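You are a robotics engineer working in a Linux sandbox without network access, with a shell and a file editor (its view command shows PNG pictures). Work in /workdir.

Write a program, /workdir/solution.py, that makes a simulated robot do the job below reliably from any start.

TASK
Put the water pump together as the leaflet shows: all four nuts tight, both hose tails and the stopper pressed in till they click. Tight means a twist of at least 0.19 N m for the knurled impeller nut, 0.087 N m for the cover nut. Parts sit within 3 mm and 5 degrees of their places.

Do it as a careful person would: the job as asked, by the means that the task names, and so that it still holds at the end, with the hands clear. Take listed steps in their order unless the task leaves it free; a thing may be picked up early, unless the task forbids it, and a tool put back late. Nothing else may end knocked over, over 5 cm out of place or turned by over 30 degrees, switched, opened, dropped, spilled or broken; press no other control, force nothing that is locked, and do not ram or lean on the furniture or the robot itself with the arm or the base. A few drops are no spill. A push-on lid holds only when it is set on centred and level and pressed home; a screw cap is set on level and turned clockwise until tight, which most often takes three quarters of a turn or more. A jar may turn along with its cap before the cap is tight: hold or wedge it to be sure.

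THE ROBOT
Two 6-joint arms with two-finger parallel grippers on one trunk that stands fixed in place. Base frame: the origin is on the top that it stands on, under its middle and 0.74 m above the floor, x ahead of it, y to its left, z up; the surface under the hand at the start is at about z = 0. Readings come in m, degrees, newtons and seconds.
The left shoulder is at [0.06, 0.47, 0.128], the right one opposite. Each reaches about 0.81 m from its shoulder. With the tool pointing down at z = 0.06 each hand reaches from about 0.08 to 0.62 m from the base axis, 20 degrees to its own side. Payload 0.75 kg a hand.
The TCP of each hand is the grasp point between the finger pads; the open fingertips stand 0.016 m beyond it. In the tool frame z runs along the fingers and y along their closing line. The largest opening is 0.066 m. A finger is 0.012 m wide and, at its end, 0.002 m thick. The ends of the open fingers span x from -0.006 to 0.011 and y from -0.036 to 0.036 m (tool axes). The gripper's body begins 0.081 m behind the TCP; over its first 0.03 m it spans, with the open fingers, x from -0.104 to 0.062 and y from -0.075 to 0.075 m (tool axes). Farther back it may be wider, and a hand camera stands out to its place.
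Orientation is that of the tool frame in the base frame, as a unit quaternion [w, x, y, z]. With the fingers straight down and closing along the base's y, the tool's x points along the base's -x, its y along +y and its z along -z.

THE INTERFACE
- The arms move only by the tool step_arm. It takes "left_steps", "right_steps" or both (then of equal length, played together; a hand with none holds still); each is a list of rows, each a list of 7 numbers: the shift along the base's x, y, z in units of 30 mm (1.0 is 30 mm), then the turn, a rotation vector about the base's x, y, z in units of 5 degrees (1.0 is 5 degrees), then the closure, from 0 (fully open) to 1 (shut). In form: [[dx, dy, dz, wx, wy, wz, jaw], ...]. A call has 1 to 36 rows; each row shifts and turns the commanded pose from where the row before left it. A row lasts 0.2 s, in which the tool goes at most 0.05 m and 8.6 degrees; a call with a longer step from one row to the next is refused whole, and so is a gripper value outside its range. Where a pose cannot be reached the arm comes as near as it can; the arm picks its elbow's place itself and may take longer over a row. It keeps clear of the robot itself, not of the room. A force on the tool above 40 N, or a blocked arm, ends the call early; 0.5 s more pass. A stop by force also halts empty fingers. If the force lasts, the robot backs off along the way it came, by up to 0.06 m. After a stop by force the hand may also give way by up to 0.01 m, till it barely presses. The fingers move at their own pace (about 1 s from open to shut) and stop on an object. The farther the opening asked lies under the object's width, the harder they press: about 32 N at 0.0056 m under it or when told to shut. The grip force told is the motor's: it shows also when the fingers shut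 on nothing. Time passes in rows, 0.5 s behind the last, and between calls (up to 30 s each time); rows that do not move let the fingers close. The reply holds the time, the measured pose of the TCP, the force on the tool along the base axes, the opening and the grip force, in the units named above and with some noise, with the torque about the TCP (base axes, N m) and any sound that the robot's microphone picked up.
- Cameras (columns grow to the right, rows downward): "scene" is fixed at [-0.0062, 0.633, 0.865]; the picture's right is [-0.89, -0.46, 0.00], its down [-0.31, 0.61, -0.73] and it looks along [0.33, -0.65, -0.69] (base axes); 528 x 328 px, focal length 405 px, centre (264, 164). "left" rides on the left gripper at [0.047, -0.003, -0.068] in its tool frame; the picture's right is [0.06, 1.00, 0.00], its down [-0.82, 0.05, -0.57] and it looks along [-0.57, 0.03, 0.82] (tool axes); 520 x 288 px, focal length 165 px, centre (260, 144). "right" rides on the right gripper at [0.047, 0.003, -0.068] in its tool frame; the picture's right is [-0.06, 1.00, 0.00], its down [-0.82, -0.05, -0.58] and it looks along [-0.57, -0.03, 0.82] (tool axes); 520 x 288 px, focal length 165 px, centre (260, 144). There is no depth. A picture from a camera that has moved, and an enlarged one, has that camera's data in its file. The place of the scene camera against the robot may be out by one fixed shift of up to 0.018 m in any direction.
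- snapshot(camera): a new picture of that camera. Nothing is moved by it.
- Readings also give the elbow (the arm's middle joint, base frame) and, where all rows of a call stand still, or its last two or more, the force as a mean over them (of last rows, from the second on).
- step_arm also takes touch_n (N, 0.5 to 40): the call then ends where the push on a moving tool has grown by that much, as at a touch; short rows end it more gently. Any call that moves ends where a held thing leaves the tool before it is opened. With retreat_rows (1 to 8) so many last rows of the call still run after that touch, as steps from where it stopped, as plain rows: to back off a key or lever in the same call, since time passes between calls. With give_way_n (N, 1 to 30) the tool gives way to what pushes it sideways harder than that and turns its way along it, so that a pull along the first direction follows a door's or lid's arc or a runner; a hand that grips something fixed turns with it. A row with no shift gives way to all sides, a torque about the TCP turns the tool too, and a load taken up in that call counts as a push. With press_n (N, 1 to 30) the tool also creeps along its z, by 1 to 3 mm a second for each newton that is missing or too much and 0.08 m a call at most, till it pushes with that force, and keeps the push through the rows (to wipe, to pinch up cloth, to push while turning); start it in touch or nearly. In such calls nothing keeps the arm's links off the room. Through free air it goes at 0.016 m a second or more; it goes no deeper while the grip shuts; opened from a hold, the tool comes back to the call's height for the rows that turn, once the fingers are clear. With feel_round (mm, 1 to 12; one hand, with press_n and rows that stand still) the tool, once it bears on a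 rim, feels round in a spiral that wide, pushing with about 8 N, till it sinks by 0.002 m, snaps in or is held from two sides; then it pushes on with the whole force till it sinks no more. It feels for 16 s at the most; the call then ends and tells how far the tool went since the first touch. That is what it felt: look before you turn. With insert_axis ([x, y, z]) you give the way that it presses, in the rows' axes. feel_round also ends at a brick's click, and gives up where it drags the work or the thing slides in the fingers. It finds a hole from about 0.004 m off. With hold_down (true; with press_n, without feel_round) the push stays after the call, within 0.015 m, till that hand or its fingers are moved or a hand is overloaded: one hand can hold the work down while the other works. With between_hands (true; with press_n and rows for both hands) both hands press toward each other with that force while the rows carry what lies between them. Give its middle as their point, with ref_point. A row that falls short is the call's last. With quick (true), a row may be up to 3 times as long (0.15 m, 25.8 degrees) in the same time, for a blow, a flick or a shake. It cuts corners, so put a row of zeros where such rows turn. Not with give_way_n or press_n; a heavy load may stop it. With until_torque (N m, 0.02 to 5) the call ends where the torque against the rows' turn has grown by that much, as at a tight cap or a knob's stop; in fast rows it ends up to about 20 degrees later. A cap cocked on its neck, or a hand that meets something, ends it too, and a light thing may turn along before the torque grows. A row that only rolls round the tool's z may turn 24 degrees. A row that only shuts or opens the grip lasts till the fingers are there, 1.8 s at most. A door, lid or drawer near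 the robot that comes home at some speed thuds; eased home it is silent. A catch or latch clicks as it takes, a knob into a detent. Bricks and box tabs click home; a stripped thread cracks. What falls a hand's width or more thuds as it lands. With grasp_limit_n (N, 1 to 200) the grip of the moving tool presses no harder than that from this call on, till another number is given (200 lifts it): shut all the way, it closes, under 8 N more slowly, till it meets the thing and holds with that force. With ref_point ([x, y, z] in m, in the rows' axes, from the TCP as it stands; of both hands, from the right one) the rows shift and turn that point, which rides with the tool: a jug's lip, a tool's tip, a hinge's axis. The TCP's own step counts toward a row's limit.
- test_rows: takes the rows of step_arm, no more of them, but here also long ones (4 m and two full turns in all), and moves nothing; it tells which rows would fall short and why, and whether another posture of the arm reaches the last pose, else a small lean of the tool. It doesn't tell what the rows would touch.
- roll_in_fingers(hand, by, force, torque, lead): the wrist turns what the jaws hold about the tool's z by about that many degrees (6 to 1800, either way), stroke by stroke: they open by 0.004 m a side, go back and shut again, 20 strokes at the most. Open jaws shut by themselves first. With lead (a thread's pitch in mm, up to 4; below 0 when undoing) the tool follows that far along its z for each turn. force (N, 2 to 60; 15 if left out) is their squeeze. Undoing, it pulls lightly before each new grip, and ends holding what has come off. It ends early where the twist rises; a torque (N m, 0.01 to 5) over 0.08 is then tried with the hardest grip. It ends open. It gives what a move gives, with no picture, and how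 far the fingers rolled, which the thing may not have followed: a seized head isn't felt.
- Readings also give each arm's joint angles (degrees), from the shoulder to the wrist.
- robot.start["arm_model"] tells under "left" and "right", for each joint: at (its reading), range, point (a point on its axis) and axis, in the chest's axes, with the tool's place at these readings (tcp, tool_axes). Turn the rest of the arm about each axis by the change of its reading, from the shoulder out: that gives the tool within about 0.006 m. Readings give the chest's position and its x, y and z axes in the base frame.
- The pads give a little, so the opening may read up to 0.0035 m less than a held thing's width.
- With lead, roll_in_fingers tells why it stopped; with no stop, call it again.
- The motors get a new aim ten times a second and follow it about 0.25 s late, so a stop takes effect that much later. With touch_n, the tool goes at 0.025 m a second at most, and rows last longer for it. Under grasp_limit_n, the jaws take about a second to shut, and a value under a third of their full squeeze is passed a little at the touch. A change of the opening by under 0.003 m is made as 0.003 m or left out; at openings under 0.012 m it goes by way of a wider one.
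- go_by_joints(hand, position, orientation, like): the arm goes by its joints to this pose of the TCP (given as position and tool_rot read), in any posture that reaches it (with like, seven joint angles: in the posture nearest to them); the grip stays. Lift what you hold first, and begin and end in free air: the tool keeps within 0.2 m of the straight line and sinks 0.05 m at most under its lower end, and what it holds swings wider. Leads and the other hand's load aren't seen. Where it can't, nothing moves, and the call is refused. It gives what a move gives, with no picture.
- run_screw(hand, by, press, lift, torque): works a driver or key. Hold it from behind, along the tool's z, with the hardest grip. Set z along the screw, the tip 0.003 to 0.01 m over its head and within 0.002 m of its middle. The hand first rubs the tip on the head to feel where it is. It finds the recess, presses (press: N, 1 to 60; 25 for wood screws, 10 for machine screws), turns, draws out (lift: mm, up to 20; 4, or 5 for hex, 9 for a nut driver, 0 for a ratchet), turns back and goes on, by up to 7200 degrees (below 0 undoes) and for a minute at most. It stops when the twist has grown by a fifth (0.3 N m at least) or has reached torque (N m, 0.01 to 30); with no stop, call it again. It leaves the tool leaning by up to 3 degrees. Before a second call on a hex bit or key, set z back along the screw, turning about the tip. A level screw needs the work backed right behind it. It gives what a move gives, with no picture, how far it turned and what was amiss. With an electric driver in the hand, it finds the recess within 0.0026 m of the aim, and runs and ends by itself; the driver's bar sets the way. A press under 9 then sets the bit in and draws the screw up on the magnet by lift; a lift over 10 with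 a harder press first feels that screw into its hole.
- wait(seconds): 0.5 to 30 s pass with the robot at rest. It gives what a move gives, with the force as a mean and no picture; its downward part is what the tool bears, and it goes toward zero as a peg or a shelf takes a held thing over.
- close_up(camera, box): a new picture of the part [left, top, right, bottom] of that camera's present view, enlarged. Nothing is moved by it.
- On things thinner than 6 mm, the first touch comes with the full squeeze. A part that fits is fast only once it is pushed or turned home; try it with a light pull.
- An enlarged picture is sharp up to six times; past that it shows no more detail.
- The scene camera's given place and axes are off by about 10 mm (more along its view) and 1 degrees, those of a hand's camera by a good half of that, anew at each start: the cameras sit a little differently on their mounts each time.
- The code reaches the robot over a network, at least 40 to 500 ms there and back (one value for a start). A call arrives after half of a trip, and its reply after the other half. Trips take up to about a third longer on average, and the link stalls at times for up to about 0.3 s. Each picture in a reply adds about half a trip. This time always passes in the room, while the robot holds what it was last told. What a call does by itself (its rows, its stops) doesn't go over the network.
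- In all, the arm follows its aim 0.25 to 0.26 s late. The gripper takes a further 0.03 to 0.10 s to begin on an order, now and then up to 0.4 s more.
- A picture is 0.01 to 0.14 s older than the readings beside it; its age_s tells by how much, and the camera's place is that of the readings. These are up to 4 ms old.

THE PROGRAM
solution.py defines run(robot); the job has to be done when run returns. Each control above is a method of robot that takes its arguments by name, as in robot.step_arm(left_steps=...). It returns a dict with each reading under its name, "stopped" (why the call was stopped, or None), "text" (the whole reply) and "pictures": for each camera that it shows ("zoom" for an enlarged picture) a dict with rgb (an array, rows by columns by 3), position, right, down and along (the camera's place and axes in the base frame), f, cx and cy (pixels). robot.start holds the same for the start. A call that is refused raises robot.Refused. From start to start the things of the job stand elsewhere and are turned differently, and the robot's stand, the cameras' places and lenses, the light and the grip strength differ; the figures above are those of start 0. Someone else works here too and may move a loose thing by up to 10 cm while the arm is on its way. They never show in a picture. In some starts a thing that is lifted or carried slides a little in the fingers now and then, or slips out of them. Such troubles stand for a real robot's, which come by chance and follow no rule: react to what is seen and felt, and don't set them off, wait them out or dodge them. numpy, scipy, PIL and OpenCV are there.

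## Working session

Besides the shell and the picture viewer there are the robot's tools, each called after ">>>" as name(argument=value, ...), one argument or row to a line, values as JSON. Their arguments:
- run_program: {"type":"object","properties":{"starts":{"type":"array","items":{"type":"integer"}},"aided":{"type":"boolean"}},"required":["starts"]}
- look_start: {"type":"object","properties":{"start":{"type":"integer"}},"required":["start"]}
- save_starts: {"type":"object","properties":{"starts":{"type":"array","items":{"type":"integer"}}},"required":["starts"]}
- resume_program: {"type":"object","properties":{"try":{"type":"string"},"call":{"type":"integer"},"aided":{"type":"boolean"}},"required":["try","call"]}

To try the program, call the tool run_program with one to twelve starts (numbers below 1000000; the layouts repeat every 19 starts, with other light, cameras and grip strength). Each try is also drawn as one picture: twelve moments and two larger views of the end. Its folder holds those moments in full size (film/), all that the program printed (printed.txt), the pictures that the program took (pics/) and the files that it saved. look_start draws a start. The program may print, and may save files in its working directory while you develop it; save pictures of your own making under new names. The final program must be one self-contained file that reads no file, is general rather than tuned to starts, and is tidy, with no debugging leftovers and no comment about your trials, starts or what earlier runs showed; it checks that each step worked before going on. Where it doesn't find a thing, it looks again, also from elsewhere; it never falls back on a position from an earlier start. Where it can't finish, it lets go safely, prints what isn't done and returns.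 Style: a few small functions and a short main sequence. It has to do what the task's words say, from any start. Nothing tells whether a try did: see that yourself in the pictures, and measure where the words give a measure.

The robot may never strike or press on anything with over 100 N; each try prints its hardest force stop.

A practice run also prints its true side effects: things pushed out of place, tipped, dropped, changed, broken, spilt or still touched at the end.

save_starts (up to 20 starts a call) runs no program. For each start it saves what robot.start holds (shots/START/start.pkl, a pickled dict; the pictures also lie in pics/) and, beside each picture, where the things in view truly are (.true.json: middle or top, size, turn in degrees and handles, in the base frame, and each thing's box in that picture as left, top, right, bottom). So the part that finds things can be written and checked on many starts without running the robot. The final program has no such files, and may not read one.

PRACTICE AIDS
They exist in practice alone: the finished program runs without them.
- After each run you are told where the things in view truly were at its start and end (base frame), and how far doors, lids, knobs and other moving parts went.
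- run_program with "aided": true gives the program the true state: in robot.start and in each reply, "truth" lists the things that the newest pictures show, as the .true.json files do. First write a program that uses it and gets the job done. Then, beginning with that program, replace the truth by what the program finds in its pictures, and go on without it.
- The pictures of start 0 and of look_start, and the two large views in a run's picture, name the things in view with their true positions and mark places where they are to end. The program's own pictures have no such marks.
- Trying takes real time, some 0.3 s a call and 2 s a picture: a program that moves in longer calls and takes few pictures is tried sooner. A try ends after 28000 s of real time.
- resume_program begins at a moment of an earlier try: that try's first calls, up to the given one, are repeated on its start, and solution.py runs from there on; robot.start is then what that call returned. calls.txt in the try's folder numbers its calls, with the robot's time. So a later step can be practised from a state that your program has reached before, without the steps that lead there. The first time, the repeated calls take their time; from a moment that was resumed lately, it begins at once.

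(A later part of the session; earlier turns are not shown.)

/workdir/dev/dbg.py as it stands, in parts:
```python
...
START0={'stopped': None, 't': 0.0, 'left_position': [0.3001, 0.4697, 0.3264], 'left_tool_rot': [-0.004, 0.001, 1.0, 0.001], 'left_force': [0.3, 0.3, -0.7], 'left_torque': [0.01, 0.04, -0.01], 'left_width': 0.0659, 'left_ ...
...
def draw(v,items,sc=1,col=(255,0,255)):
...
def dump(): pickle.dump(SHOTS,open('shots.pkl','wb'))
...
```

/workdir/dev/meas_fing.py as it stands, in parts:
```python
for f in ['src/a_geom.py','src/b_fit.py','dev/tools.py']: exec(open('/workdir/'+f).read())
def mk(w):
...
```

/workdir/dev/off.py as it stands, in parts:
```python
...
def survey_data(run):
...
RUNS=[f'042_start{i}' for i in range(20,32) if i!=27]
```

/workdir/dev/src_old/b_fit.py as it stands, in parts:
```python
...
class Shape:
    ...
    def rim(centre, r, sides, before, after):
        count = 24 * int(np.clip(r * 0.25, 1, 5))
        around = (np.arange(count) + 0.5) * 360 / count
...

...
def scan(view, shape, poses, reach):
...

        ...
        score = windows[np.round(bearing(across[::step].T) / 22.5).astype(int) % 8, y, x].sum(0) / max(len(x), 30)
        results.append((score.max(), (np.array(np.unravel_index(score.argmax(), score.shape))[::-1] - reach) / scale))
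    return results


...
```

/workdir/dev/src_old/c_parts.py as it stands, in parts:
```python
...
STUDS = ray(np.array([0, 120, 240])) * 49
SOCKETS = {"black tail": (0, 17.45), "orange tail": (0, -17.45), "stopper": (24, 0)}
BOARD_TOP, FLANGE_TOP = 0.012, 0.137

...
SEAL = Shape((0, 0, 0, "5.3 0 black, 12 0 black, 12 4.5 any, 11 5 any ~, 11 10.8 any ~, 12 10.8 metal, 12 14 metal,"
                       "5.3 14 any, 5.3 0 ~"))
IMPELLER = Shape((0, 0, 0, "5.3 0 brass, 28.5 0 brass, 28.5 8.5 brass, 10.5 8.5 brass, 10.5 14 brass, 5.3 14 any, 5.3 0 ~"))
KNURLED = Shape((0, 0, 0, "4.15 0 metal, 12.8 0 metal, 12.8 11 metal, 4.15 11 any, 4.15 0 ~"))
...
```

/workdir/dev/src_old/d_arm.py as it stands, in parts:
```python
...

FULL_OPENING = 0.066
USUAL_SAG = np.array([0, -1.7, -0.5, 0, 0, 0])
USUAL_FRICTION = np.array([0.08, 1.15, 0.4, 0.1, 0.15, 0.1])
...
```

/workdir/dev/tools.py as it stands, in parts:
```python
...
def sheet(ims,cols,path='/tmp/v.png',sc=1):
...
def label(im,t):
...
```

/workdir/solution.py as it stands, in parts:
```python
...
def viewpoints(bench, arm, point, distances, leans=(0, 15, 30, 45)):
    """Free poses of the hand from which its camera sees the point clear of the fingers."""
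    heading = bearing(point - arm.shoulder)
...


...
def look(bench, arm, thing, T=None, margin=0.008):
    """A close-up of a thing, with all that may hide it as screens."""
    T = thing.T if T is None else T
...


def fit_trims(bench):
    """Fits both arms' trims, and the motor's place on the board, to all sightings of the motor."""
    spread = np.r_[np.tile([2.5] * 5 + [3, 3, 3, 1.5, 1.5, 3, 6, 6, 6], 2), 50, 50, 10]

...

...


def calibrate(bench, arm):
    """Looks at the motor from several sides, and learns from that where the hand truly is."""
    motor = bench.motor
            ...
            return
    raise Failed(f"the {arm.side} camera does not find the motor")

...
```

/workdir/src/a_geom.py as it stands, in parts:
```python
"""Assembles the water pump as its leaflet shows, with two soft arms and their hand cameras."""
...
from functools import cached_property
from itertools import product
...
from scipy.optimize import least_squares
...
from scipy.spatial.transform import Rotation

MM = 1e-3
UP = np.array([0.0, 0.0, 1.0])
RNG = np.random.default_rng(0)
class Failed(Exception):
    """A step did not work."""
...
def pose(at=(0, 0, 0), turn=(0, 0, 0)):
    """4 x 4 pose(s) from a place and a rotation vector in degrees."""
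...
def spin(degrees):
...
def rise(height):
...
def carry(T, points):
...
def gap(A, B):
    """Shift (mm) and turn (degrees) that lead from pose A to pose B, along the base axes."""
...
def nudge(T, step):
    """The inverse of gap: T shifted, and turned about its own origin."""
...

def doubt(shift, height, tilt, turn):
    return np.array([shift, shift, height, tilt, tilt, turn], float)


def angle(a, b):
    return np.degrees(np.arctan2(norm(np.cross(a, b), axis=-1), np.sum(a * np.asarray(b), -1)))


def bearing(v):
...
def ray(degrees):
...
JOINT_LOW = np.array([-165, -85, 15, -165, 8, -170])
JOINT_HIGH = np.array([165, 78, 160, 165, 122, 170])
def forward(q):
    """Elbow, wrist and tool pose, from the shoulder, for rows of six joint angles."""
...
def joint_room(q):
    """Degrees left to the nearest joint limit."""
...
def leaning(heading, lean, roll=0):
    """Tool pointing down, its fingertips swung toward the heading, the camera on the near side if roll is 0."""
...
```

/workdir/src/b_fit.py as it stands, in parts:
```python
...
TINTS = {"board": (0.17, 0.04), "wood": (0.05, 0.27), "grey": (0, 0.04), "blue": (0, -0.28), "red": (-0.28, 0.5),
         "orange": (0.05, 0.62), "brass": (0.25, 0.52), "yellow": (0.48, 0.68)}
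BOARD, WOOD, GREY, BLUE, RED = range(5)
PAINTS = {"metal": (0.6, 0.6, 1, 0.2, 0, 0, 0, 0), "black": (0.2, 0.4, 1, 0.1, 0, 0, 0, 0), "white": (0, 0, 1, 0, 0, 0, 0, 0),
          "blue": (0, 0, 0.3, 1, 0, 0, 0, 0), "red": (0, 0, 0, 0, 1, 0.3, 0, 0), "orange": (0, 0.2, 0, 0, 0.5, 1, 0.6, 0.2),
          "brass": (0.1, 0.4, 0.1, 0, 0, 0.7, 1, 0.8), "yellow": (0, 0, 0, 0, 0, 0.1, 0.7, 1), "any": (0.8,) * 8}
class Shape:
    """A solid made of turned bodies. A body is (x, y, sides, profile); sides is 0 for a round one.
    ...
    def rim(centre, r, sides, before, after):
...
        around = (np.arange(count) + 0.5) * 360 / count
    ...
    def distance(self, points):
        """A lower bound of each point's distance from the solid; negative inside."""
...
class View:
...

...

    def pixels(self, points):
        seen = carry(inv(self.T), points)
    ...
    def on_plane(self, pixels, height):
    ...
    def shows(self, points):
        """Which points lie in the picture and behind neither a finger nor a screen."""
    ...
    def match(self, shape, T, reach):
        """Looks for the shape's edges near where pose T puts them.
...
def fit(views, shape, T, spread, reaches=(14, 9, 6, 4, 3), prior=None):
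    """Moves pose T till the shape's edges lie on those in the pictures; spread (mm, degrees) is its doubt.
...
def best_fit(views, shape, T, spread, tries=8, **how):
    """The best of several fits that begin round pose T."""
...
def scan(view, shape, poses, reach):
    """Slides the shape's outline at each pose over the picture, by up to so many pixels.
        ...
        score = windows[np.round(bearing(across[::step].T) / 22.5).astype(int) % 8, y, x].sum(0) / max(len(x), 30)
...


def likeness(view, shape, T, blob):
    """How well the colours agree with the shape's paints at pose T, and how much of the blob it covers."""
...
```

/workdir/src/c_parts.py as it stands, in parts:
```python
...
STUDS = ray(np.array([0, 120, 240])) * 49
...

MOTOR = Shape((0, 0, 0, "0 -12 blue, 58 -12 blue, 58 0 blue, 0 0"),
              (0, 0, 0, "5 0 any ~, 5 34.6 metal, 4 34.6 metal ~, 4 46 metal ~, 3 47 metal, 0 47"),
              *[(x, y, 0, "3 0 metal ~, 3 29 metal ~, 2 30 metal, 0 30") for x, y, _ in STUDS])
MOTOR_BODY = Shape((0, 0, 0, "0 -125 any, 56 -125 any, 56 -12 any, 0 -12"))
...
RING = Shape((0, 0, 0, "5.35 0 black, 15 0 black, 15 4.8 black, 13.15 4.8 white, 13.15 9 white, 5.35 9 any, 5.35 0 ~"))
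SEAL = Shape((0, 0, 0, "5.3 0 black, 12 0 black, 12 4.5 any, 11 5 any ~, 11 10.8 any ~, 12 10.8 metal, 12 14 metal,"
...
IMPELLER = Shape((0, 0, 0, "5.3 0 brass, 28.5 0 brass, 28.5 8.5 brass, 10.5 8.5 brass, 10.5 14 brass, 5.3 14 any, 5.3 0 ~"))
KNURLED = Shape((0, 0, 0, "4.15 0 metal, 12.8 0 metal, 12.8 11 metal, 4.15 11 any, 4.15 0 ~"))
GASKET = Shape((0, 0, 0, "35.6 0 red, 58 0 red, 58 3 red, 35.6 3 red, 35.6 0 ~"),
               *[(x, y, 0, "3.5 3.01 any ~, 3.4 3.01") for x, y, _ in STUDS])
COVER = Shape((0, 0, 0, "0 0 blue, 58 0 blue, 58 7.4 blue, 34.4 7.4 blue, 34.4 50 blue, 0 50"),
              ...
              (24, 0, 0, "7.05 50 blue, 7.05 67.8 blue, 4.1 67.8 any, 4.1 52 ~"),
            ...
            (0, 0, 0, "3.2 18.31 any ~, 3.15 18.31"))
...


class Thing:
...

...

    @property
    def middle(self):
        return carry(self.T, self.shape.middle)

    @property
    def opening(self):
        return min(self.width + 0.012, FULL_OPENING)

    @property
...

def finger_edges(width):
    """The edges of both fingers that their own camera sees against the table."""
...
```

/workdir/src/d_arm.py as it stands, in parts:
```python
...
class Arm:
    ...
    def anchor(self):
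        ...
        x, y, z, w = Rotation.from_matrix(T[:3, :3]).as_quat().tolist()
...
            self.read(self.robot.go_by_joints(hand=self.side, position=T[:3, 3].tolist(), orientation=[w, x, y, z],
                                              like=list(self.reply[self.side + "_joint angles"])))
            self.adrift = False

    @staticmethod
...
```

View /tmp/v.png

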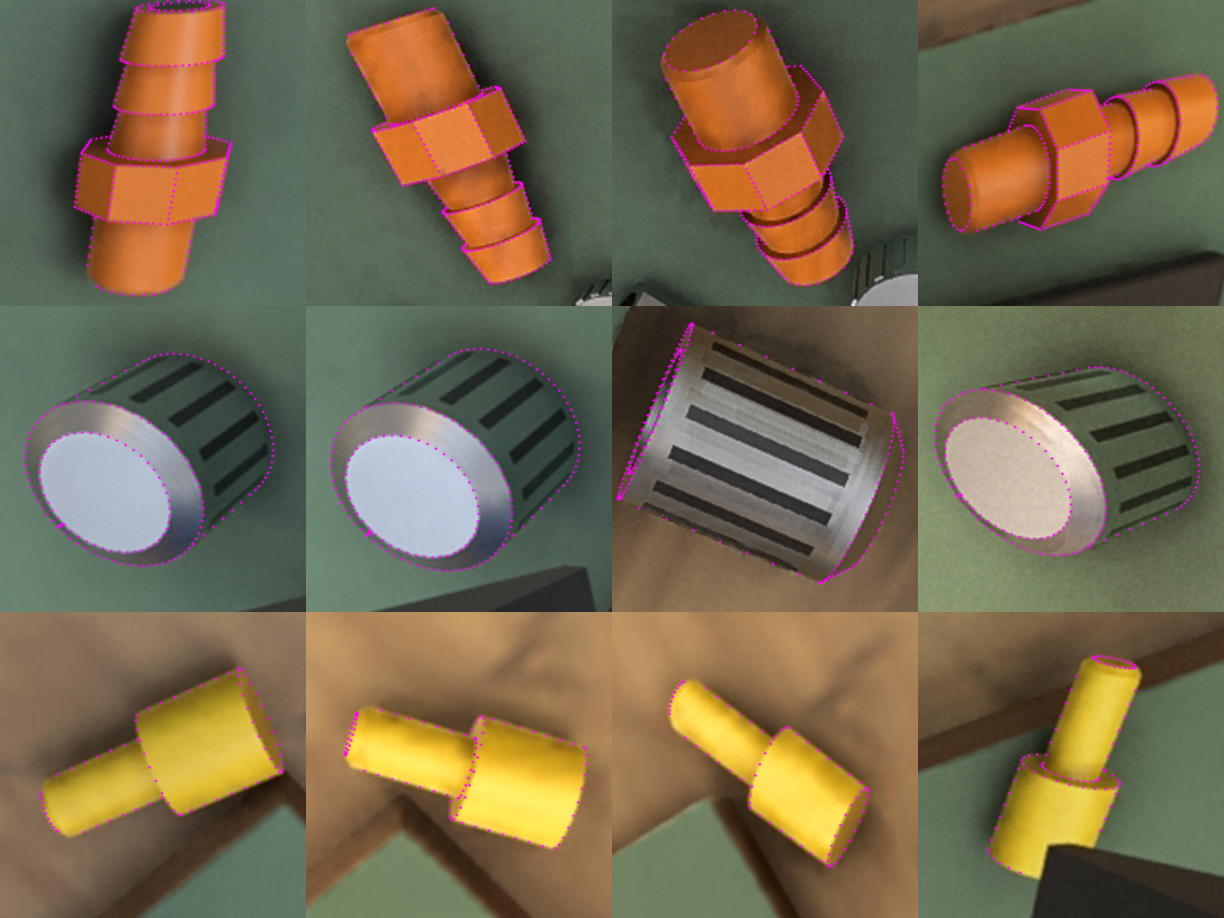

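```bash
cd /workdir && cp -r src dev/src_old && rm src/f_find.py src/f_look.py && python - <<'E'
s=open('src/c_parts.py').read()
a=s.index("STOPPER = "); b=s.index("def finger_edges")
s=s[:a]+'''STOPPER = Shape((0, 0, 0, "0 0 yellow, 2.85 0 yellow, 4.05 1.5 yellow ~, 4.05 15.9 yellow, 7 15.9 yellow, 7 30 yellow, 0 30"))
STRAINER = Shape((0, 0, 0, "8.8 28 black ~, 8.8 0 metal, 12.5 0 metal, 12.5 28.9 metal, 9 32 metal, 0 32"))
BLACK_TAIL, ORANGE_TAIL = (
    Shape((0, 0, 0, f"0 0 {p}, 7.9 0 {p}, 9.15 1.5 {p} ~, 9.15 16"), (0, 0, 8, f"0 16 {p}, 12.5 16 {p}, 12.5 26.1 {p}, 0 26.1"),
          (0, 0, 0, f"8.5 26.1 {p}, 7.15 34 {p} ~, 8.5 34 {p}, 7.15 42 {p} ~, 8.5 42 {p}, 7 50 {p}, 4.8 50 any, 0 50"))
    for p in ("black", "orange"))


class Thing:
    """A part of the pump. Lengths are in mm, and heights run along its own axis."""
    T = None            # its pose, once that is known
    mounted = False     # whether it is on the pump
    score = 0           # how sure its picture was
    tilts = (0, 90)     # how its axis may stand when it rests
    period = 15         # turned by this angle, it is the same
    two_ended = False   # either end may be up
    reach = 0           # how far from its axis it is gripped
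    force = 200         # the hardest grip (N)
    lean = 30           # how far the hand may lean from its axis to put it on
    bite = 2.5          # sunk this far, it is surely on
    let_go = 0          # the height over its seat at which the fingers open
    top = None          # the height of the face to press on, and the opening for that
    tight_fit = False   # it has to be pressed home
    thread = None       # for a nut: pitch, the grip's height over the seat, its force, and the twist to read (N m)

    def __init__(self, name, shape, base=None, seat=(0, 0, 0), entry=0, width=0, heights=(), **facts):
        """Its seat is a place on its base; at the entry height over that, it first meets its shaft, stud or socket."""
        self.name, self.shape, self.base, self.seat = name, shape, base, pose(np.multiply(seat, MM))
        self.entry, self.width, self.heights = entry, width * MM, heights
        vars(self).update(facts)
        self.spins = spin(np.arange(0, 360, self.period))

    @property
    def middle(self):
        return carry(self.T, self.shape.middle)

    @property
    def opening(self):
        return min(self.width + 0.012, FULL_OPENING)

    @property
    def place(self):
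        return self.base.T @ self.seat

    def symmetries(self):
        flip = rise(2 * self.shape.middle[2]) @ pose(turn=[180, 0, 0])
        return np.concatenate([self.spins, self.spins @ flip]) if self.two_ended else self.spins

    def grips(self, leans):
        """Poses of the hand in the part's frame, and a cost for each: a deep, upright grip is best."""
        turns, flips = (range(0, self.period, 15), (0, 180)) if self.reach else (range(0, self.period, 180), [0])
        turn, lean, height, depth, flip = np.array(list(product(turns, leans, self.heights, (4, 2, 0), flips)), float).T
        place = pose(np.c_[0 * turn, 0 * turn + self.reach, height] * MM)
        cost = np.abs(lean) / 40 + (4 - depth) / 2 + np.abs(height - self.heights[0]) / 3
        return spin(turn) @ place @ leaning(0, lean, flip) @ rise(depth * MM), cost


def pump_parts(motor):
    """The parts in the leaflet's order."""
    cover = Thing("cover", COVER, motor, (0, 0, 3), 27, 62, [60], tilts=[0], period=360, top=(67.8, 10))
    black, orange = (Thing(f"{colour} hose tail", shape, cover, (0, y, 51.8), 16, 26, [21], tilts=(90, 0), lean=65, let_go=5,
                           top=(26.1, 19.5), tight_fit=True)
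                     for colour, shape, y in (("black", BLACK_TAIL, 17.45), ("orange", ORANGE_TAIL, -17.45)))
    return [Thing("ceramic ring", RING, motor, (0, 0, 0), 47, 30, [5.5, 7], top=(9, 14)),
            Thing("shaft seal", SEAL, motor, (0, 0, 9), 38, 24, [7, 9], top=(14, 14), tight_fit=True),
            Thing("impeller", IMPELLER, motor, (0, 0, 23), 24, 57, [5.5, 7], tilts=[0], top=(14, 13)),
            Thing("impeller nut", KNURLED, motor, (0, 0, 37), 10, 26, [6, 8], two_ended=True, bite=0.7, let_go=8,
                  thread=(1.25, 5, 16, 0.33)),
            Thing("gasket", GASKET, motor, (0, 0, 0), 30, 22.4, [2.5], tilts=[0], period=120, reach=46.8, force=15, let_go=25.5),
            cover,
            *[Thing(f"cover nut {i + 1}", NUT, cover, stud + 7.4 * UP, 19.6, 11.5, [11, 13], tilts=(90, 0), two_ended=True,
                    lean=65, let_go=6, thread=(1, 16, 200, 0.2)) for i, stud in enumerate(STUDS)],
            Thing("stopper", STOPPER, cover, (24, 0, 51.9), 15.9, 14, [23, 25], tilts=(90, 180), lean=65, let_go=5,
                  top=(30, 6), tight_fit=True),
            black, orange,
            Thing("strainer", STRAINER, black, (0, 0, 26.1), 24, 25, [21, 17], lean=65, top=(32, 8))]


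'''+s[b:]
s=s.replace('''SOCKETS = {"black tail": (0, 17.45), "orange tail": (0, -17.45), "stopper": (24, 0)}
BOARD_TOP, FLANGE_TOP = 0.012, 0.137''','BOARD_TOP, FLANGE_TOP, FULL_OPENING = 0.012, 0.137, 0.066')
s=s.replace('''"5.3 14 any, 5.3 0 ~"))
IMP''','''"5.3 14 black, 5.3 0 ~"))
IMP''')
s=s.replace('RING = Shape(','''MOTOR_BODY = Shape((0, 0, 0, "0 -125 any, 56 -125 any, 56 -12 any, 0 -12"))
MOTOR_FOOT = Shape((0, 0, 4, "0 -125 black, 70 -125 black, 70 -113 black, 0 -113"))
RING = Shape(''')
open('src/c_parts.py','w').write(s)
s=open('src/d_arm.py').read()
s=s.replace("FULL_OPENING = 0.066\n","")
s=s.replace('''        self.read(self.robot.go_by_joints(hand=self.side, position=T[:3, 3].tolist(), orientation=[w, x, y, z],
                                          like=list(self.reply[self.side + "_joint angles"])))
        self.adrift = False
''','''        with suppress(self.robot.Refused):
            self.read(self.robot.go_by_joints(hand=self.side, position=T[:3, 3].tolist(), orientation=[w, x, y, z],
                                              like=list(self.reply[self.side + "_joint angles"])))
            self.adrift = False
''')
open('src/d_arm.py','w').write(s)
s=open('src/a_geom.py').read()
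s=s.replace("from functools","from contextlib import suppress\nfrom functools")
s=s.replace('''def angle(a, b):''','''def doubt(shift, height, tilt, turn):
    return np.array([shift, shift, height, tilt, tilt, turn], float)


def angle(a, b):''')
open('src/a_geom.py','w').write(s)
s=open('src/b_fit.py').read()
s=s.replace("count = 24 * int(np.clip(r * 0.25, 1, 5))","count = 24 * int(np.clip(r / 4, 1 + (r > 4), 5))")
open('src/b_fit.py','w').write(s)
E
cat > src/e_plan.py <<'E'

# ---------------------------------------------------------------- the bench, and ways through it

TRUNK = Shape((0, 0, 0, "0 0 any, 60 0 any, 60 70 any, 35 70 any, 35 900 any, 0 900"))
ARM_BASE = Shape((0, 0, 0, "0 0 any, 100 0 any, 100 25 any, 55 25 any, 55 180 any, 0 180"))
MOTOR_BOXES = [((0, 0, -0.119), (0.07, 0.07, 0.006)), ((-0.055, 0, -0.06), (0.025, 0.035, 0.03))]


def box_distance(points, T, middle, half):
    return (np.abs(carry(inv(T), points) - middle) - half).max(1)


class Bench:
    """All that is known of the work place. Boxes are (pose, middle, half size), balls (x, y, z, radius)."""

    def __init__(self, robot):
        self.arms, self.motor = [Arm(robot, side) for side in ("left", "right")], Thing("motor", MOTOR, mounted=True)
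        self.things, self.site = pump_parts(self.motor), np.eye(4)
        self.board, self.leaflet, self.balls, self.ground = None, None, np.zeros((0, 4)), np.zeros((0, 3))

    def solids(self, skip=()):
        skip = [*skip, *[arm.held for arm in self.arms]]
        body = [] if self.motor.T is None else [(MOTOR_BODY, self.motor.T)]
        return body + [(t.shape, t.T) for t in [self.motor, *self.things] if t.T is not None and t not in skip]

    def clearance(self, points, skip=()):
        """How far points are from all that stands on the table."""
        d, boxes = np.full(len(points), 0.07), [self.leaflet] if self.leaflet else []
        if self.motor.T is not None:
            boxes += [(self.motor.T, *box) for box in MOTOR_BOXES]
        for shape, T in self.solids(skip) + [(TRUNK, np.eye(4))] + [(ARM_BASE, pose(a.shoulder * [1, 1, 0])) for a in self.arms]:
            near = np.flatnonzero(((points - carry(T, shape.middle)) ** 2).sum(1) < (shape.radius + 0.06) ** 2)
            d[near] = np.minimum(d[near], shape.distance(carry(inv(T), points[near])))
        low = np.flatnonzero(points[:, 2] < 0.08)
        d[low] = np.minimum(d[low], (cdist(points[low], self.balls[:, :3]) - self.balls[:, 3]).min(1, initial=1))
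        return np.min([d] + [box_distance(points, *box) for box in boxes], 0)

    def floor(self, points):
        """How far points are from the table and the board."""
        return np.minimum(points[:, 2], box_distance(points, *self.board) if self.board else points[:, 2] - BOARD_TOP)

    def room(self, arm, T, width, skip=(), load=False):
        """The least clearance (m) of hand, forearm and load at each pose of the hand."""
        T, points = T.reshape(-1, 4, 4), hand_points(width)
        if load and arm.held:
            outline = carry(arm.hold, arm.held.shape.fixed[0][::5])
            points = np.r_[points, np.c_[outline, np.zeros(len(outline))]]
        elbow, wrist, _ = forward(arm.joints(T))
        links = arm.shoulder + np.stack([wrist + (elbow - wrist) * u for u in (0, 0.2, 0.4)], 1)
        world = np.concatenate([carry(T, points[:, :3]), links], 1).reshape(-1, 3)
        d = np.minimum(self.clearance(world, skip), self.floor(world))
        return (d.reshape(len(T), -1) - np.r_[points[:, 3], [0.035] * 3]).min(1)

    def merit(self, arm, T, width, skip=()):
        """Rates poses of the hand by their clearance and joint room; at -inf they are unfit."""
        shape, T = T.shape[:-2], T.reshape(-1, 4, 4)
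        slack, room = joint_room(arm.joints(T)), np.zeros(len(T))
        for some in np.array_split(np.flatnonzero(slack > 2), len(T) // 400 + 1):
            if len(some):
                room[some] = self.room(arm, T[some], width, skip) / MM
        return np.where(room > 0.6, -2 / np.maximum(room, 0.1) - 12 / np.maximum(slack, 1), -np.inf).reshape(shape)

    def path(self, arm, corners):
        """The joint path through these corners in steps of a row, or None if it passes too near something."""
        path = [corners[0]]
        for a, b in zip(corners, corners[1:]):
            step = gap(*arm.hands(np.array([a, b])))
            path += list(np.linspace(a, b, int(max(norm(step[:3]) / 26, np.abs(b - a).max() / 6)) + 2)[1:])
        T = arm.hands(np.array(path))
        room = self.room(arm, T, arm.width, load=True)
        from_ends = [room[i] + 0.25 * norm(T[:, :3, 3] - T[i, :3, 3], axis=1) for i in (0, -1)]
        return np.array(path[1:]) if np.all(room > np.min(from_ends, 0).clip(max=0.025) - 0.004) else None

    def travel(self, arm, q):
        """Takes the arm to these joint angles, by raised corners where the straight way is not free."""
        routes = [[arm.aim, q]]
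        for spread in np.linspace(2, 18, 300):
            swing = RNG.normal(size=(2, 6)) * [1, 0, 1, 0, 1, 0] * spread - RNG.uniform(0, 2.5, (2, 1)) * spread * np.eye(6)[1]
            routes.append([arm.aim, *np.clip([arm.aim, q] + swing, JOINT_LOW, JOINT_HIGH), q])
        for route in routes:
            path = self.path(arm, route)
            if path is not None:
                arm.bias = np.zeros(6)
                arm.drive(path, learn=not arm.adrift)
                return arm.anchor() if arm.adrift else None
        raise Failed(f"there is no free way for the {arm.side} arm")

    def park(self, arm):
        self.travel(arm, np.array([np.copysign(12, arm.shoulder[1]), -22, 92, 0, 95, 0]))

    def go(self, arm, T):
        """Takes this hand to pose T, and the other one out of its way."""
        for other in self.arms:
            if other is not arm and other.q[0] * np.sign(other.shoulder[1]) < 8:
                self.park(other)
        self.travel(arm, arm.joints(T)[0])
E
cat > src/f_look.py <<'E'

# ---------------------------------------------------------------- getting one's bearings

def viewpoints(bench, arm, point, distance, leans=(0, 15, 30, 45)):
    """Free poses of the hand from which its camera sees the point clear of the fingers."""
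    turn, lean, roll = np.array(list(product(range(-60, 61, 30), leans, range(-90, 91, 45)))).T
    T = leaning(bearing(point - arm.shoulder) + turn, lean, roll)
    T[:, :3, 3] = point - carry(T, [arm.lens[:3, 3]])[:, 0] - distance * (T[:, :3, :3] @ [-0.29, 0, 0.957])
    return T[(joint_room(arm.joints(T)) > 12) & (bench.room(arm, T, FULL_OPENING, load=True) > 0.02)]


def look_down(bench, point, radius, distance, whim=0.0, arms=None):
    """A picture of the ball round a point, from above and past all else; with whim, from a chance side."""
    for arm in arms or sorted(bench.arms, key=lambda arm: norm(arm.shoulder - point) + whim * RNG.normal() / 20):
        poses = viewpoints(bench, arm, point, distance)
        if len(poses):
            sight = (poses @ arm.lens)[:, :3, 3] - point
            free = bench.clearance((point + sight[:, None] * np.linspace(0.3, 0.9, 8)[:, None]).reshape(-1, 3))
            cost = angle(sight, UP) / 10 + np.abs(arm.joints(poses) - arm.q).sum(1) / 150 + whim * RNG.normal(size=len(poses))
            bench.go(arm, poses[np.argmin(cost - 200 * free.reshape(len(poses), -1).min(1).clip(max=0.03))])
            if arm.width < 0.06 and not arm.held:
                arm.open(FULL_OPENING)
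            return arm, arm.view(point, radius)
    raise Failed("there is no place to look from")


def look(bench, arm, thing, T=None, margin=0.008):
    """A close-up of a thing, with all that may hide it as screens."""
    T = thing.T if T is None else T
    view = arm.view(carry(T, thing.shape.middle), thing.shape.radius + margin)
    view.screens = [s for s in bench.solids([thing]) if norm(s[1][:3, 3] - T[:3, 3]) < 0.2]
    if arm.held and arm.held is not thing:
        view.screens.append((arm.held.shape, arm.hand @ arm.hold))
    return view


def patches(view, mask, height):
    """The connected patches of a mask, the largest first: (area in square mm, place on that level, mask)."""
    mask = cv2.morphologyEx(mask.astype(np.uint8), cv2.MORPH_OPEN, np.ones((3, 3)))
    count, labels, stats, centres = cv2.connectedComponentsWithStats(cv2.morphologyEx(mask, cv2.MORPH_CLOSE, np.ones((5, 5))))
    places = view.on_plane(centres, height)
    areas = stats[:, 4] * (carry(inv(view.T), places)[:, 2] / view.f / MM) ** 2
    return [(areas[i], places[i], labels == i) for i in np.argsort(-areas) if i > 0 and areas[i] > 40]


def sight_motor(view, T, turns):
    """Seeks the motor widely round pose T; gives its pose and the share of its edges that were found."""
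    reach = view.f * 0.06 / norm(T[:3, 3] - view.T[:3, 3])
    fits = [fit([view], MOTOR, start, doubt(10, 15, 6, 6), reaches=(16, 10, 6, 4, 3))
            for start in scan(view, MOTOR, np.array([rise(h) @ T @ spin(a) for a in turns for h in (-0.02, 0, 0.02)]), reach)[:12]]
    return max(fits, key=lambda f: f[1])


def fit_trims(bench):
    """Fits both arms' trims, and the motor's place on the board, to all sightings of the motor."""
    spread = np.r_[np.tile([2.5] * 5 + [3, 3, 3, 1.5, 1.5, 3, 6, 6, 6], 2), 50, 50, 10]

    def motor(x):
        return nudge(bench.motor.T, [x[28], x[29], 0, 0, 0, x[30]])

    def misses(x):
        rows = [x / spread]
        for arm, trim in zip(bench.arms, (x[:14], x[14:28])):
            if arm.sightings:
                q, seen = map(np.array, zip(*arm.sightings))
                rows.append((gap(arm.hands(q, trim) @ arm.lens @ seen, motor(x)) / np.repeat([0.3, 0.12], 3)).ravel())
        return np.concatenate(rows)
    x = least_squares(misses, np.r_[bench.arms[0].trim, bench.arms[1].trim, 0, 0, 0], loss="soft_l1", f_scale=2).x
    bench.arms[0].trim, bench.arms[1].trim, bench.motor.T = x[:14], x[14:28], motor(x)


def find_motor(bench):
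    """Looks at each large blue thing till one is the motor."""
    for y, arm in product((0, -0.15, 0.15, -0.3, 0.3), bench.arms):
        with suppress(Failed):
            view = look_down(bench, np.array([0.3, y, 0.1]), 1, 0.33, arms=[arm])[1]
            for area, place, _ in patches(view, view.tints == BLUE, FLANGE_TOP):
                if area > 2500 and 0.1 < place[0] < 0.55 and abs(place[1]) < 0.4:
                    near = look_down(bench, place, 0.11, 0.25, arms=[arm])[1]
                    T, share = sight_motor(near, pose(place), range(0, 120, 10))
                    if share > 0.55:
                        bench.motor.T = pose([*T[:2, 3], FLANGE_TOP]) @ spin(bearing(T[:2, 0]))
                        arm.sightings.append((near.q, inv(near.T) @ T))
                        return fit_trims(bench)
    raise Failed("the motor is not to be seen")


def calibrate(bench, arm):
    """Looks at the motor from several sides, and learns from that where the hand truly is."""
    motor, tried = bench.motor, []
    for _ in range(16):
        wide = len(arm.sightings) < 3
        poses = viewpoints(bench, arm, motor.middle, 0.22 if wide else 0.16, leans=(0, 20, 40))
        if tried:
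            unlike = norm((arm.joints(poses)[:, None] - tried) * [2, 2, 2, 1, 1, 0.7], axis=2).min(1)
            bench.go(arm, poses[np.argsort(unlike)[int(len(poses) * RNG.uniform(0.85, 0.99))]])
        else:
            bench.go(arm, poses[np.abs(arm.joints(poses) - arm.q).sum(1).argmin()])
        tried.append(arm.q)
        view = look(bench, arm, motor, margin=0.035 if wide else 0)
        T, share = sight_motor(view, motor.T, range(-16, 17, 8)) if wide else best_fit(
            [view], MOTOR, motor.T, doubt(3, 3, 1, 1.5), tries=10, reaches=(24, 16, 10, 6, 4, 3))
        if share > 0.55:
            arm.sightings.append((view.q, inv(view.T) @ T))
            fit_trims(bench)
        if len(arm.sightings) >= 8:
            return
    raise Failed(f"the {arm.side} camera does not find the motor")


def find_leaflet(bench, views):
    """The box that the leaflet fills: it rises from the nearest edge of the large white patch behind the motor."""
    points = np.zeros((0, 3))
    for view in views:
        ground = carry(inv(bench.site), view.on_plane(view.grid(1), BOARD_TOP).reshape(-1, 3)).reshape(*view.tints.shape, 3)
        light = view.tone.mean(2) > 1.08 * np.median(view.tone.mean(2)[view.tints <= WOOD])
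        behind = (np.abs(ground[..., 0] - 0.3) < 0.2) & (np.abs(ground[..., 1]) < 0.45)
        for area, _, mask in patches(view, (view.tints == GREY) & light & behind, BOARD_TOP):
            if area > 6000:
                points = np.r_[points, ground[mask]]
    if not len(points):
        raise Failed("the leaflet is not to be seen")
    near = np.percentile(points[:, 0], 0.2)
    sides = np.percentile(points[points[:, 0] < near + 0.04, 1], [0, 100])
    return bench.site, (near + 0.1, sides.mean(), 0.15), (0.1, np.ptp(sides) / 2 + 0.01, 0.15)


def get_bearings(bench):
    """Learns the hands' true poses, and finds the motor, the way it faces and the leaflet."""
    for arm in bench.arms:
        bench.travel(arm, np.array([np.copysign(25, arm.shoulder[1]), -8, 102, 0, 78, 0]))
        arm.learn_lens()
    find_motor(bench)
    for arm in bench.arms:
        calibrate(bench, arm)
    views = [look_down(bench, bench.motor.T[:3, 3] + [0.07, 0, -0.05], 1, 0.33, arms=[arm])[1] for arm in bench.arms[::-1]]
    for view in views:
        view.screens = bench.solids()
    bench.motor.T = max(bench.motor.T @ spin(np.arange(0, 360, 120)),
                        key=lambda T: sum(fit([view], MOTOR_FOOT, T, doubt(3, 2, 0.5, 1), reaches=(6, 4, 3))[1] for view in views))
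    bench.site = pose(bench.motor.T[:3, 3] * [1, 1, 0]) @ spin((bearing(bench.motor.T[:2, 0]) + 45) % 90 - 45)
    bench.leaflet = find_leaflet(bench, views)


# ---------------------------------------------------------------- finding the parts

def open_ground(bench, view, margin=0.003):
    """The pixels at which the camera sees the ground past the fingers and all known things."""
    px = view.grid(4)
    free = view.shows(view.on_plane(px.reshape(-1, 2), 0.02))
    for height in (0.005, 0.014, 0.022, 0.03, 0.045, 0.06, 0.08, 0.1, 0.13):
        free[free] = bench.clearance(view.on_plane(px.reshape(-1, 2)[free], height)) > margin
    return cv2.resize(free.reshape(px.shape[:2]).astype(np.uint8), view.size, interpolation=cv2.INTER_NEAREST) > 0


def blobs(view, free):
    """The patches that are not ground and have a sharp outline, as stains in the wood have not."""
    spans = [(cv2.dilate(view.tone, np.ones((n, n))) - cv2.erode(view.tone, np.ones((n, n)))).max(2) for n in (4, 11)]
    found = []
    for tints in ([GREY], [BLUE], [RED], range(RED + 1, len(TINTS))):
        for area, place, mask in patches(view, np.isin(view.tints, tints) & free, 0.02):
            border = cv2.morphologyEx(mask.astype(np.uint8), cv2.MORPH_GRADIENT, np.ones((3, 3))) > 0
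            if np.percentile(spans[0][border], 80) > 18 and np.percentile(spans[0][border] / (spans[1][border] + 1), 80) > 0.5:
                found.append((area, place, mask))
    return sorted(found, key=lambda blob: -blob[0])


def suspects(bench, view, blob):
    """The loose parts that may be this blob, by its colour and size."""
    tint = np.bincount(view.tints[blob[2]]).argmax()
    return [t for t in bench.things if not t.mounted and 0.04 < blob[0] / (np.pi * (t.shape.radius / MM) ** 2) < 1.6
            and max(PAINTS[paint][tint] for paint in t.shape.paint if paint != "any") >= 0.6]


def resting_poses(thing, view, place):
    """The ways in which the thing may rest so that its middle shows where the place does."""
    shape, around = thing.shape, ray(np.arange(0, 360, 10))
    x, y = np.clip(view.pixels(place + around * (shape.radius + 0.008)), 0, view.size - 1).astype(int).T
    board, wood = (view.tints[y, x] == tint for tint in (BOARD, WOOD))
    ways = [(0, floor) for floor, seen in ((BOARD_TOP, board.sum() > 2), (0, wood.sum() > 2)) if seen] or [(0, BOARD_TOP)]
    outward = ray(bearing(around[wood].sum(0) - around[board].sum(0)))
    poses = []
    for tilt in thing.tilts:
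        slopes = [] if len(ways) < 2 else [18] if tilt == 90 else [a for a in (11, 22, 35, 50) if a * shape.radius < 1.3]
        yaws = np.arange(0, 360, 10) if tilt == 90 else np.arange(0, thing.period, 10) if thing.period > 15 else [0]
        for yaw, roll, (slope, floor) in product(yaws, shape.rolls[::2] if tilt == 90 else shape.rolls,
                                                 ways + [(a, 0) for a in slopes] + [(0, 2 * BOARD_TOP)] * (shape is GASKET)):
            T = pose(turn=np.cross(UP, outward) * slope) @ spin(yaw) @ pose(turn=[0, tilt, 0]) @ spin(roll) @ pose(-shape.middle)
            poses.append(pose(view.on_plane(view.pixels(place), floor - carry(T, shape.fixed[0])[:, 2].min())) @ T)
    return np.array(poses)


def recognise(view, thing, blob):
    """How well the thing explains the blob, and at which pose."""
    shape, (_, place, mask), results = thing.shape, blob, []
    reach = view.f * (0.006 + 0.35 * shape.radius) / norm(place - view.T[:3, 3])
    for T in scan(view, shape, resting_poses(thing, view, place), reach)[:12]:
        T, share = fit([view], shape, T, doubt(3, 2, 5, 8), reaches=(9, 6, 4, 3))
        if thing.period > 15:
            T = max(T @ spin(np.arange(0, 120 if shape is GASKET else 1, 3)), key=lambda T: view.match(shape, T, 3)[3].mean())
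            T, share = fit([view], shape, T, doubt(3, 2, 5, 8), reaches=(4, 3))
        paint, covered = likeness(view, shape, T, mask)
        results.append((share * paint * covered ** 0.5, T))
    return max(results, key=lambda result: result[0])


def examine(bench, place, area, whim):
    """Takes a close look at what lies at this place, and notes which part it is, if any."""
    radius = 0.025 + np.sqrt(area) * 0.55 * MM
    for _ in range(2):
        view = look_down(bench, place, radius, 0.13 + radius, whim)[1]
        near = [blob for blob in blobs(view, open_ground(bench, view)) if norm(blob[1] - place) < radius * 0.7]
        if not near or not (near[0][2][[6, -7]].any() or near[0][0] > 3 * area):
            break
        area, place, _ = near[0]
        radius = max(radius, 0.025 + np.sqrt(area) * 0.55 * MM)
    if not near:
        return
    view.screens = [s for s in bench.solids() if norm(s[1][:3, 3] - place) < 0.2]
    things = sorted(suspects(bench, view, near[0]), key=lambda t: -1 if t.T is None else t.score)
    results = {t.shape: t for t in things[::-1]}.values()
    results = sorted([(*recognise(view, thing, near[0]), thing) for thing in results], key=lambda result: -result[0])
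    for score, T, thing in results:
        if score > max(0.36, 0.8 * results[0][0]) and (thing.T is None or score > thing.score):
            thing.T, thing.score = T, score
            return


def note_board(bench, view, free):
    """Adds the picture's board and wood to those seen before, and fits the board's rectangle to them."""
    px = view.grid(6).reshape(-1, 2)
    x, y = px.astype(int).T
    points, tints = view.on_plane(px, BOARD_TOP), view.tints[y, x]
    keep = free[y, x] & (tints <= WOOD) & (angle(view.T[:3, 3] - points, UP) < 50)
    bench.ground = np.r_[bench.ground, np.c_[carry(inv(bench.site), points)[:, :2], 1 - 2 * tints][keep]]
    low, high = np.full(2, -1.0), np.full(2, 1.0)
    for axis in (0, 1, 0, 1):
        strip = bench.ground[(bench.ground[:, 1 - axis] > low[1 - axis]) & (bench.ground[:, 1 - axis] < high[1 - axis])]
        strip = strip[np.argsort(strip[:, axis])]
        total = np.cumsum(strip[:, 2])
        if (strip[:, 2] > 0).sum() < 300:
            return
        last = np.argmax(total - np.minimum.accumulate(total))
        low[axis], high[axis] = strip[[total[:last + 1].argmin(), last], axis]
    bench.board = bench.site, (*(low + high) / 2, 0), (*(high - low) / 2, BOARD_TOP)


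def note_clutter(bench, views):
    """Fills what else lies on the board, such as the gasket's rest and the nut driver, with balls."""
    balls = []
    for view in views:
        px = view.grid(1)
        ground = view.on_plane(px.reshape(-1, 2), BOARD_TOP)
        inside = (np.abs(carry(inv(bench.site), ground) - bench.board[1]) < np.array(bench.board[2]) - [0.008, 0.008, -1]).all(1)
        inside &= angle(view.T[:3, 3] - ground, UP) < 45
        mask = (view.tints != BOARD) & inside.reshape(px.shape[:2]) & open_ground(bench, view, 0.002)
        depth = cv2.distanceTransform(np.pad(mask.astype(np.uint8), 1), cv2.DIST_L2, 5)[1:-1, 1:-1]
        for pixel, size in zip(*[a[(depth > 3) & (depth > cv2.dilate(depth, np.ones((5, 5))) - 0.3)] for a in (px, depth)]):
            radius = min(size * carry(inv(view.T), view.on_plane(pixel, 0.02))[2] / view.f, 0.017)
            ball = np.r_[view.on_plane(pixel, BOARD_TOP + radius), radius]
            if radius > 0.003 and norm(np.reshape(balls, (-1, 4)) - ball, axis=1).min(initial=1) > 0.7 * radius:
                balls.append(ball)
    balls = np.reshape(balls, (-1, 4))
    bench.balls = balls[bench.clearance(balls[:, :3], [t for t in bench.things if t.shape is GASKET]) > balls[:, 3] + 0.006]


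def sweep(bench, wanted, near=None, whim=0.0):
    """Looks over the table piece by piece, from a place outward, till the wanted parts are found."""
    local = np.array(list(product(np.arange(-0.28, 0.3, 0.02), np.arange(-0.52, 0.53, 0.02), [BOARD_TOP])))
    places, views, examined = carry(bench.site, local), [], np.zeros((0, 3))
    order = local @ [0.3, 1, 0] + 2 * (np.abs(local[:, :2]) > [0.19, 0.41]).any(1) if near is None else norm(places - near, axis=1)
    places = places[np.argsort(order)]
    places = places[places[:, 0] > 0]
    while any(thing.T is None for thing in wanted):
        places = places[bench.clearance(places + 0.01 * UP) > 0.004]
        if not len(places):
            break
        spot = places[norm(places - places[0], axis=1) < 0.11].mean(0)
        try:
            view = look_down(bench, spot if bench.clearance(spot[None] + 0.05 * UP) > 0.02 else places[0], 0.085, 0.21, whim)[1]
        except Failed:
            places = places[norm(places - places[0], axis=1) > 0.03]
            continue
        free = open_ground(bench, view)
        note_board(bench, view, free)
        views.append(view)
        seen = np.pad(cv2.erode(np.pad(free.astype(np.uint8), 1), np.ones((21, 21)))[1:-1, 1:-1], 1)
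        x, y = np.clip(view.pixels(places) + 1, 0, view.size + 1).astype(int).T
        places = places[1:][((seen[y, x] == 0) | (angle(view.T[:3, 3] - places, UP) > 50))[1:]]
        for blob in blobs(view, free):
            area, place, _ = blob
            fresh = norm(examined - place, axis=1).min(initial=1) > 0.015 and bench.clearance(place[None]) > 0.003
            if fresh and angle(view.T[:3, 3] - place, UP) < 55 and any(t.T is None for t in suspects(bench, view, blob)):
                examined = np.r_[examined, [place]]
                with suppress(Failed):
                    examine(bench, place, area, whim)
    return views


def find_again(bench, thing, near):
    """Seeks a part that is not where it was, more than once and from other sides."""
    for whim in (0, 1, 2):
        if thing.T is None:
            sweep(bench, [thing], near, whim)
    if thing.T is None:
        raise Failed(f"the {thing.name} is not to be found")
E
python - <<'E'
s=open('/workdir/src/b_fit.py').read()
s=s.replace("""    Gives (score, shift in pixels) for each pose.\"\"\"""","""    Gives the poses, each moved on its level to where it fits best, the best first.\"\"\"""")
s=s.replace("""        results.append((score.max(), (np.array(np.unravel_index(score.argmax(), score.shape))[::-1] - reach) / scale))
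    return results
""","""        middle, shift = carry(T, shape.middle), (np.array(np.unravel_index(score.argmax(), score.shape))[::-1] - reach) / scale
        results.append((score.max(), pose(view.on_plane(view.pixels(middle) + shift, middle[2]) - middle) @ T))
    return [T for _, T in sorted(results, key=lambda result: -result[0])]
""")
s=s.replace('''    def pixels(self, points):''','''    def grid(self, step):
        return np.stack(np.meshgrid(*[np.arange(0, n, step) + (step - 1) / 2 for n in self.size]), -1)

    def pixels(self, points):''')
open('/workdir/src/b_fit.py','w').write(s)
s=open('/workdir/src/a_geom.py').read()
s=s.replace("from scipy.spatial.transform","from scipy.spatial.distance import cdist\nfrom scipy.spatial.transform")
open('/workdir/src/a_geom.py','w').write(s)
E
cat > dev/evalfind.py <<'E'
exec(open('dev/off.py').read())
exec(open('dev/dbg.py').read().split('class Counted')[0])
class R: start=START0
TN={'ceramic ring':'ceramic seal ring','shaft seal':'sprung shaft seal','impeller':'brass impeller','impeller nut':'knurled impeller nut','gasket':'pump gasket','cover':'pump cover','cover nut 1':'cover nut','black hose tail':'black hose tail','orange hose tail':'orange hose tail','stopper':'priming stopper','strainer':'inlet strainer'}
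def job(r):
    d,V=survey_data(r); b=Bench(R); b.motor.T=d['motor']; b.site=pose(d['motor'][:3,3]*[1,1,0])@spin(bearing(d['motor'][:2,0])); out=[]; tiles=[]
    b.leaflet=(b.site,(0.318,0.13,0.15),(0.1,0.215,0.15))
    for vi,v in enumerate(V):
        if v.kind=='tile':
            t0=time.time(); free=open_ground(b,v); note_board(b,v,free); B=[x for x in blobs(v,free) if angle(v.T[:3,3]-x[1],UP)<55 and suspects(b,v,x)]
            tiles.append((vi,[(x[0],x[1]) for x in B],time.time()-t0))
        if v.kind!='near' or v.of['name']=='nut driver': continue
        c=np.array(v.of['centre']); rad=max(v.of['size'])/2
        if angle(v.T[:3,3]-c,UP)>45 or not v.shows(c+ray(np.arange(0,360,45))*rad).all(): continue
        t0=time.time(); B=[x for x in blobs(v,open_ground(b,v)) if norm((x[1]-c)[:2])<rad+0.008]; v.screens=b.solids()
        if not B: out.append(dict(r=r,vi=vi,of=v.of,res=None)); continue
        res={t.name:recognise(v,t,B[0]) for t in suspects(b,v,B[0]) if t.name in TN}
        out.append(dict(r=r,vi=vi,of=v.of,res=res,area=B[0][0],dt=time.time()-t0))
    truth={(t['name'],tuple(t['centre'])):t for v in V if v.truth for t in v.truth if t['name'] in TN.values() or t['name']=='nut driver'}
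    allb=[(vi,*x) for vi,B,_ in tiles for x in B]; miss=[k for k,t in truth.items() if not any(norm((x[2]-k[1])[:2])<max(t['size'])/2+.01 for x in allb)]
    false=[x for x in allb if not any(norm((x[2]-k[1])[:2])<max(t['size'])/2+.03 for k,t in truth.items())]
    print(r,'board',np.array([np.array(b.board[1])-b.board[2],np.array(b.board[1])+b.board[2]])[:,:2].ravel()*1e3,'blobs',len(allb),'false',len(false),'missed',miss,'t',round(np.mean([t[2] for t in tiles]),2),flush=True)
    return out
if __name__=='__main__':
    cv2.setNumThreads(1)
    from multiprocessing import Pool
    O=sum(Pool(2).map(job,RUNS,1),[]); pickle.dump(O,open('/tmp/O.pkl','wb'))
E
cat > dev/repfind.py <<'E'
__name__='x'; exec(open('dev/evalfind.py').read())
import collections
O=pickle.load(open('/tmp/O.pkl','rb')); K={t.name:t for t in Bench(R).things}; back={v:k for k,v in TN.items()}
by=collections.defaultdict(list); bad=[]
for o in O:
    n=back[o['of']['name']]
    if not o['res'] or n not in o['res']: print('none',o['r'],o['vi'],n); bad.append((o,None)); continue
    s,T=o['res'][n]; other=max([(x[0],k) for k,x in o['res'].items() if k!=n],default=(0,''))
    e=(carry(T,K[n].shape.middle)-o['of']['centre'])*1e3; tilt=angle(T[:3,2],UP); dt=tilt-o['of']['tilt']
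    if K[n].two_ended: dt=min(tilt,180-tilt)-o['of']['tilt']
    by[n].append([s,other[0],e[2],abs(dt),o['dt']])
    if s<other[0]*1.2 or norm(e[:2])>11 or abs(e[2])>4 or abs(dt)>10 or s<.42: print(o['r'],o['vi'],n,round(s,2),'vs',round(other[0],2),other[1],e.round(0),round(dt)); bad.append((o,n))
print('score other ez dtilt time')
for n,L in by.items(): print(f'{n:12s}',len(L),np.median(L,0).round(2).tolist(),'min',np.min(L,0).round(2)[0])
ims=[]
for o,n in bad[:15]:
    v=survey_data(o['r'])[1][o['vi']]; ims.append(label(draw(v,[(K[n].shape,o['res'][n][1])] if n else [])[:,110:410],f"{o['r'][-2:]} {o['vi']} {n}"))
if ims: sheet(ims,5,sc=0.9)
E
export OMP_NUM_THREADS=1; time python dev/evalfind.py && python dev/repfind.py
```

```text
042_start21 board [-130.57 -349.52  326.86  349.23] blobs 81 false 3 missed [] t 0.11
042_start20 board [-130.32 -350.04  314.91  349.54] blobs 76 false 5 missed [] t 0.11
042_start22 board [-129.71 -349.78  296.94  349.51] blobs 90 false 2 missed [] t 0.11
042_start23 board [-130.47 -350.75  339.33  349.56] blobs 85 false 5 missed [] t 0.11
042_start24 board [-130.92 -349.56  318.97  350.04] blobs 98 false 6 missed [] t 0.11
042_start25 board [-129.26 -350.32  255.2   350.  ] blobs 92 false 11 missed [] t 0.11
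042_start26 board [-130.09 -350.14  285.48  349.71] blobs 79 false 5 missed [] t 0.11
042_start28 board [-130.03 -348.59  309.52  349.4 ] blobs 109 false 12 missed [] t 0.11
042_start29 board [-129.05 -349.    326.24  349.51] blobs 93 false 5 missed [] t 0.11
042_start30 board [-130.08 -349.84  318.04  351.02] blobs 65 false 2 missed [] t 0.11
042_start31 board [-130.23 -350.16  355.93  349.6 ] blobs 79 false 10 missed [] t 0.11
042_start26 60 impeller 0.54 vs 0.1 orange hose tail [-7.  1. -7.] 2
042_start28 29 shaft seal 0.38 vs 0.39 cover nut 1 [2. 2. 0.] -2
score other ez dtilt time
cover nut 1  52 [0.64, 0.22, -1.46, 0.63, 1.67] min 0.5
stopper      16 [0.79, 0.03, 0.25, 0.55, 0.44] min 0.57
orange hose tail 11 [0.79, 0.06, -0.24, 0.22, 0.75] min 0.53
shaft seal   19 [0.71, 0.44, 0.15, 0.58, 1.59] min 0.38
black hose tail 15 [0.57, 0.29, -0.47, 0.28, 1.7] min 0.5
strainer     12 [0.71, 0.27, -0.53, 0.21, 1.35] min 0.59
ceramic ring 12 [0.83, 0.52, -0.18, 0.16, 1.68] min 0.77
impeller nut 15 [0.72, 0.33, 1.65, 0.52, 1.81] min 0.66
impeller     11 [0.5, 0.1, -1.17, 1.92, 0.81] min 0.43
gasket       2 [0.87, 0.0, -0.51, 0.32, 1.32] min 0.83
cover        2 [0.8, 0.0, 1.0, 0.29, 0.95] min 0.77
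real	2m34.029s
user	4m57.161s
sys	0m0.896s
```

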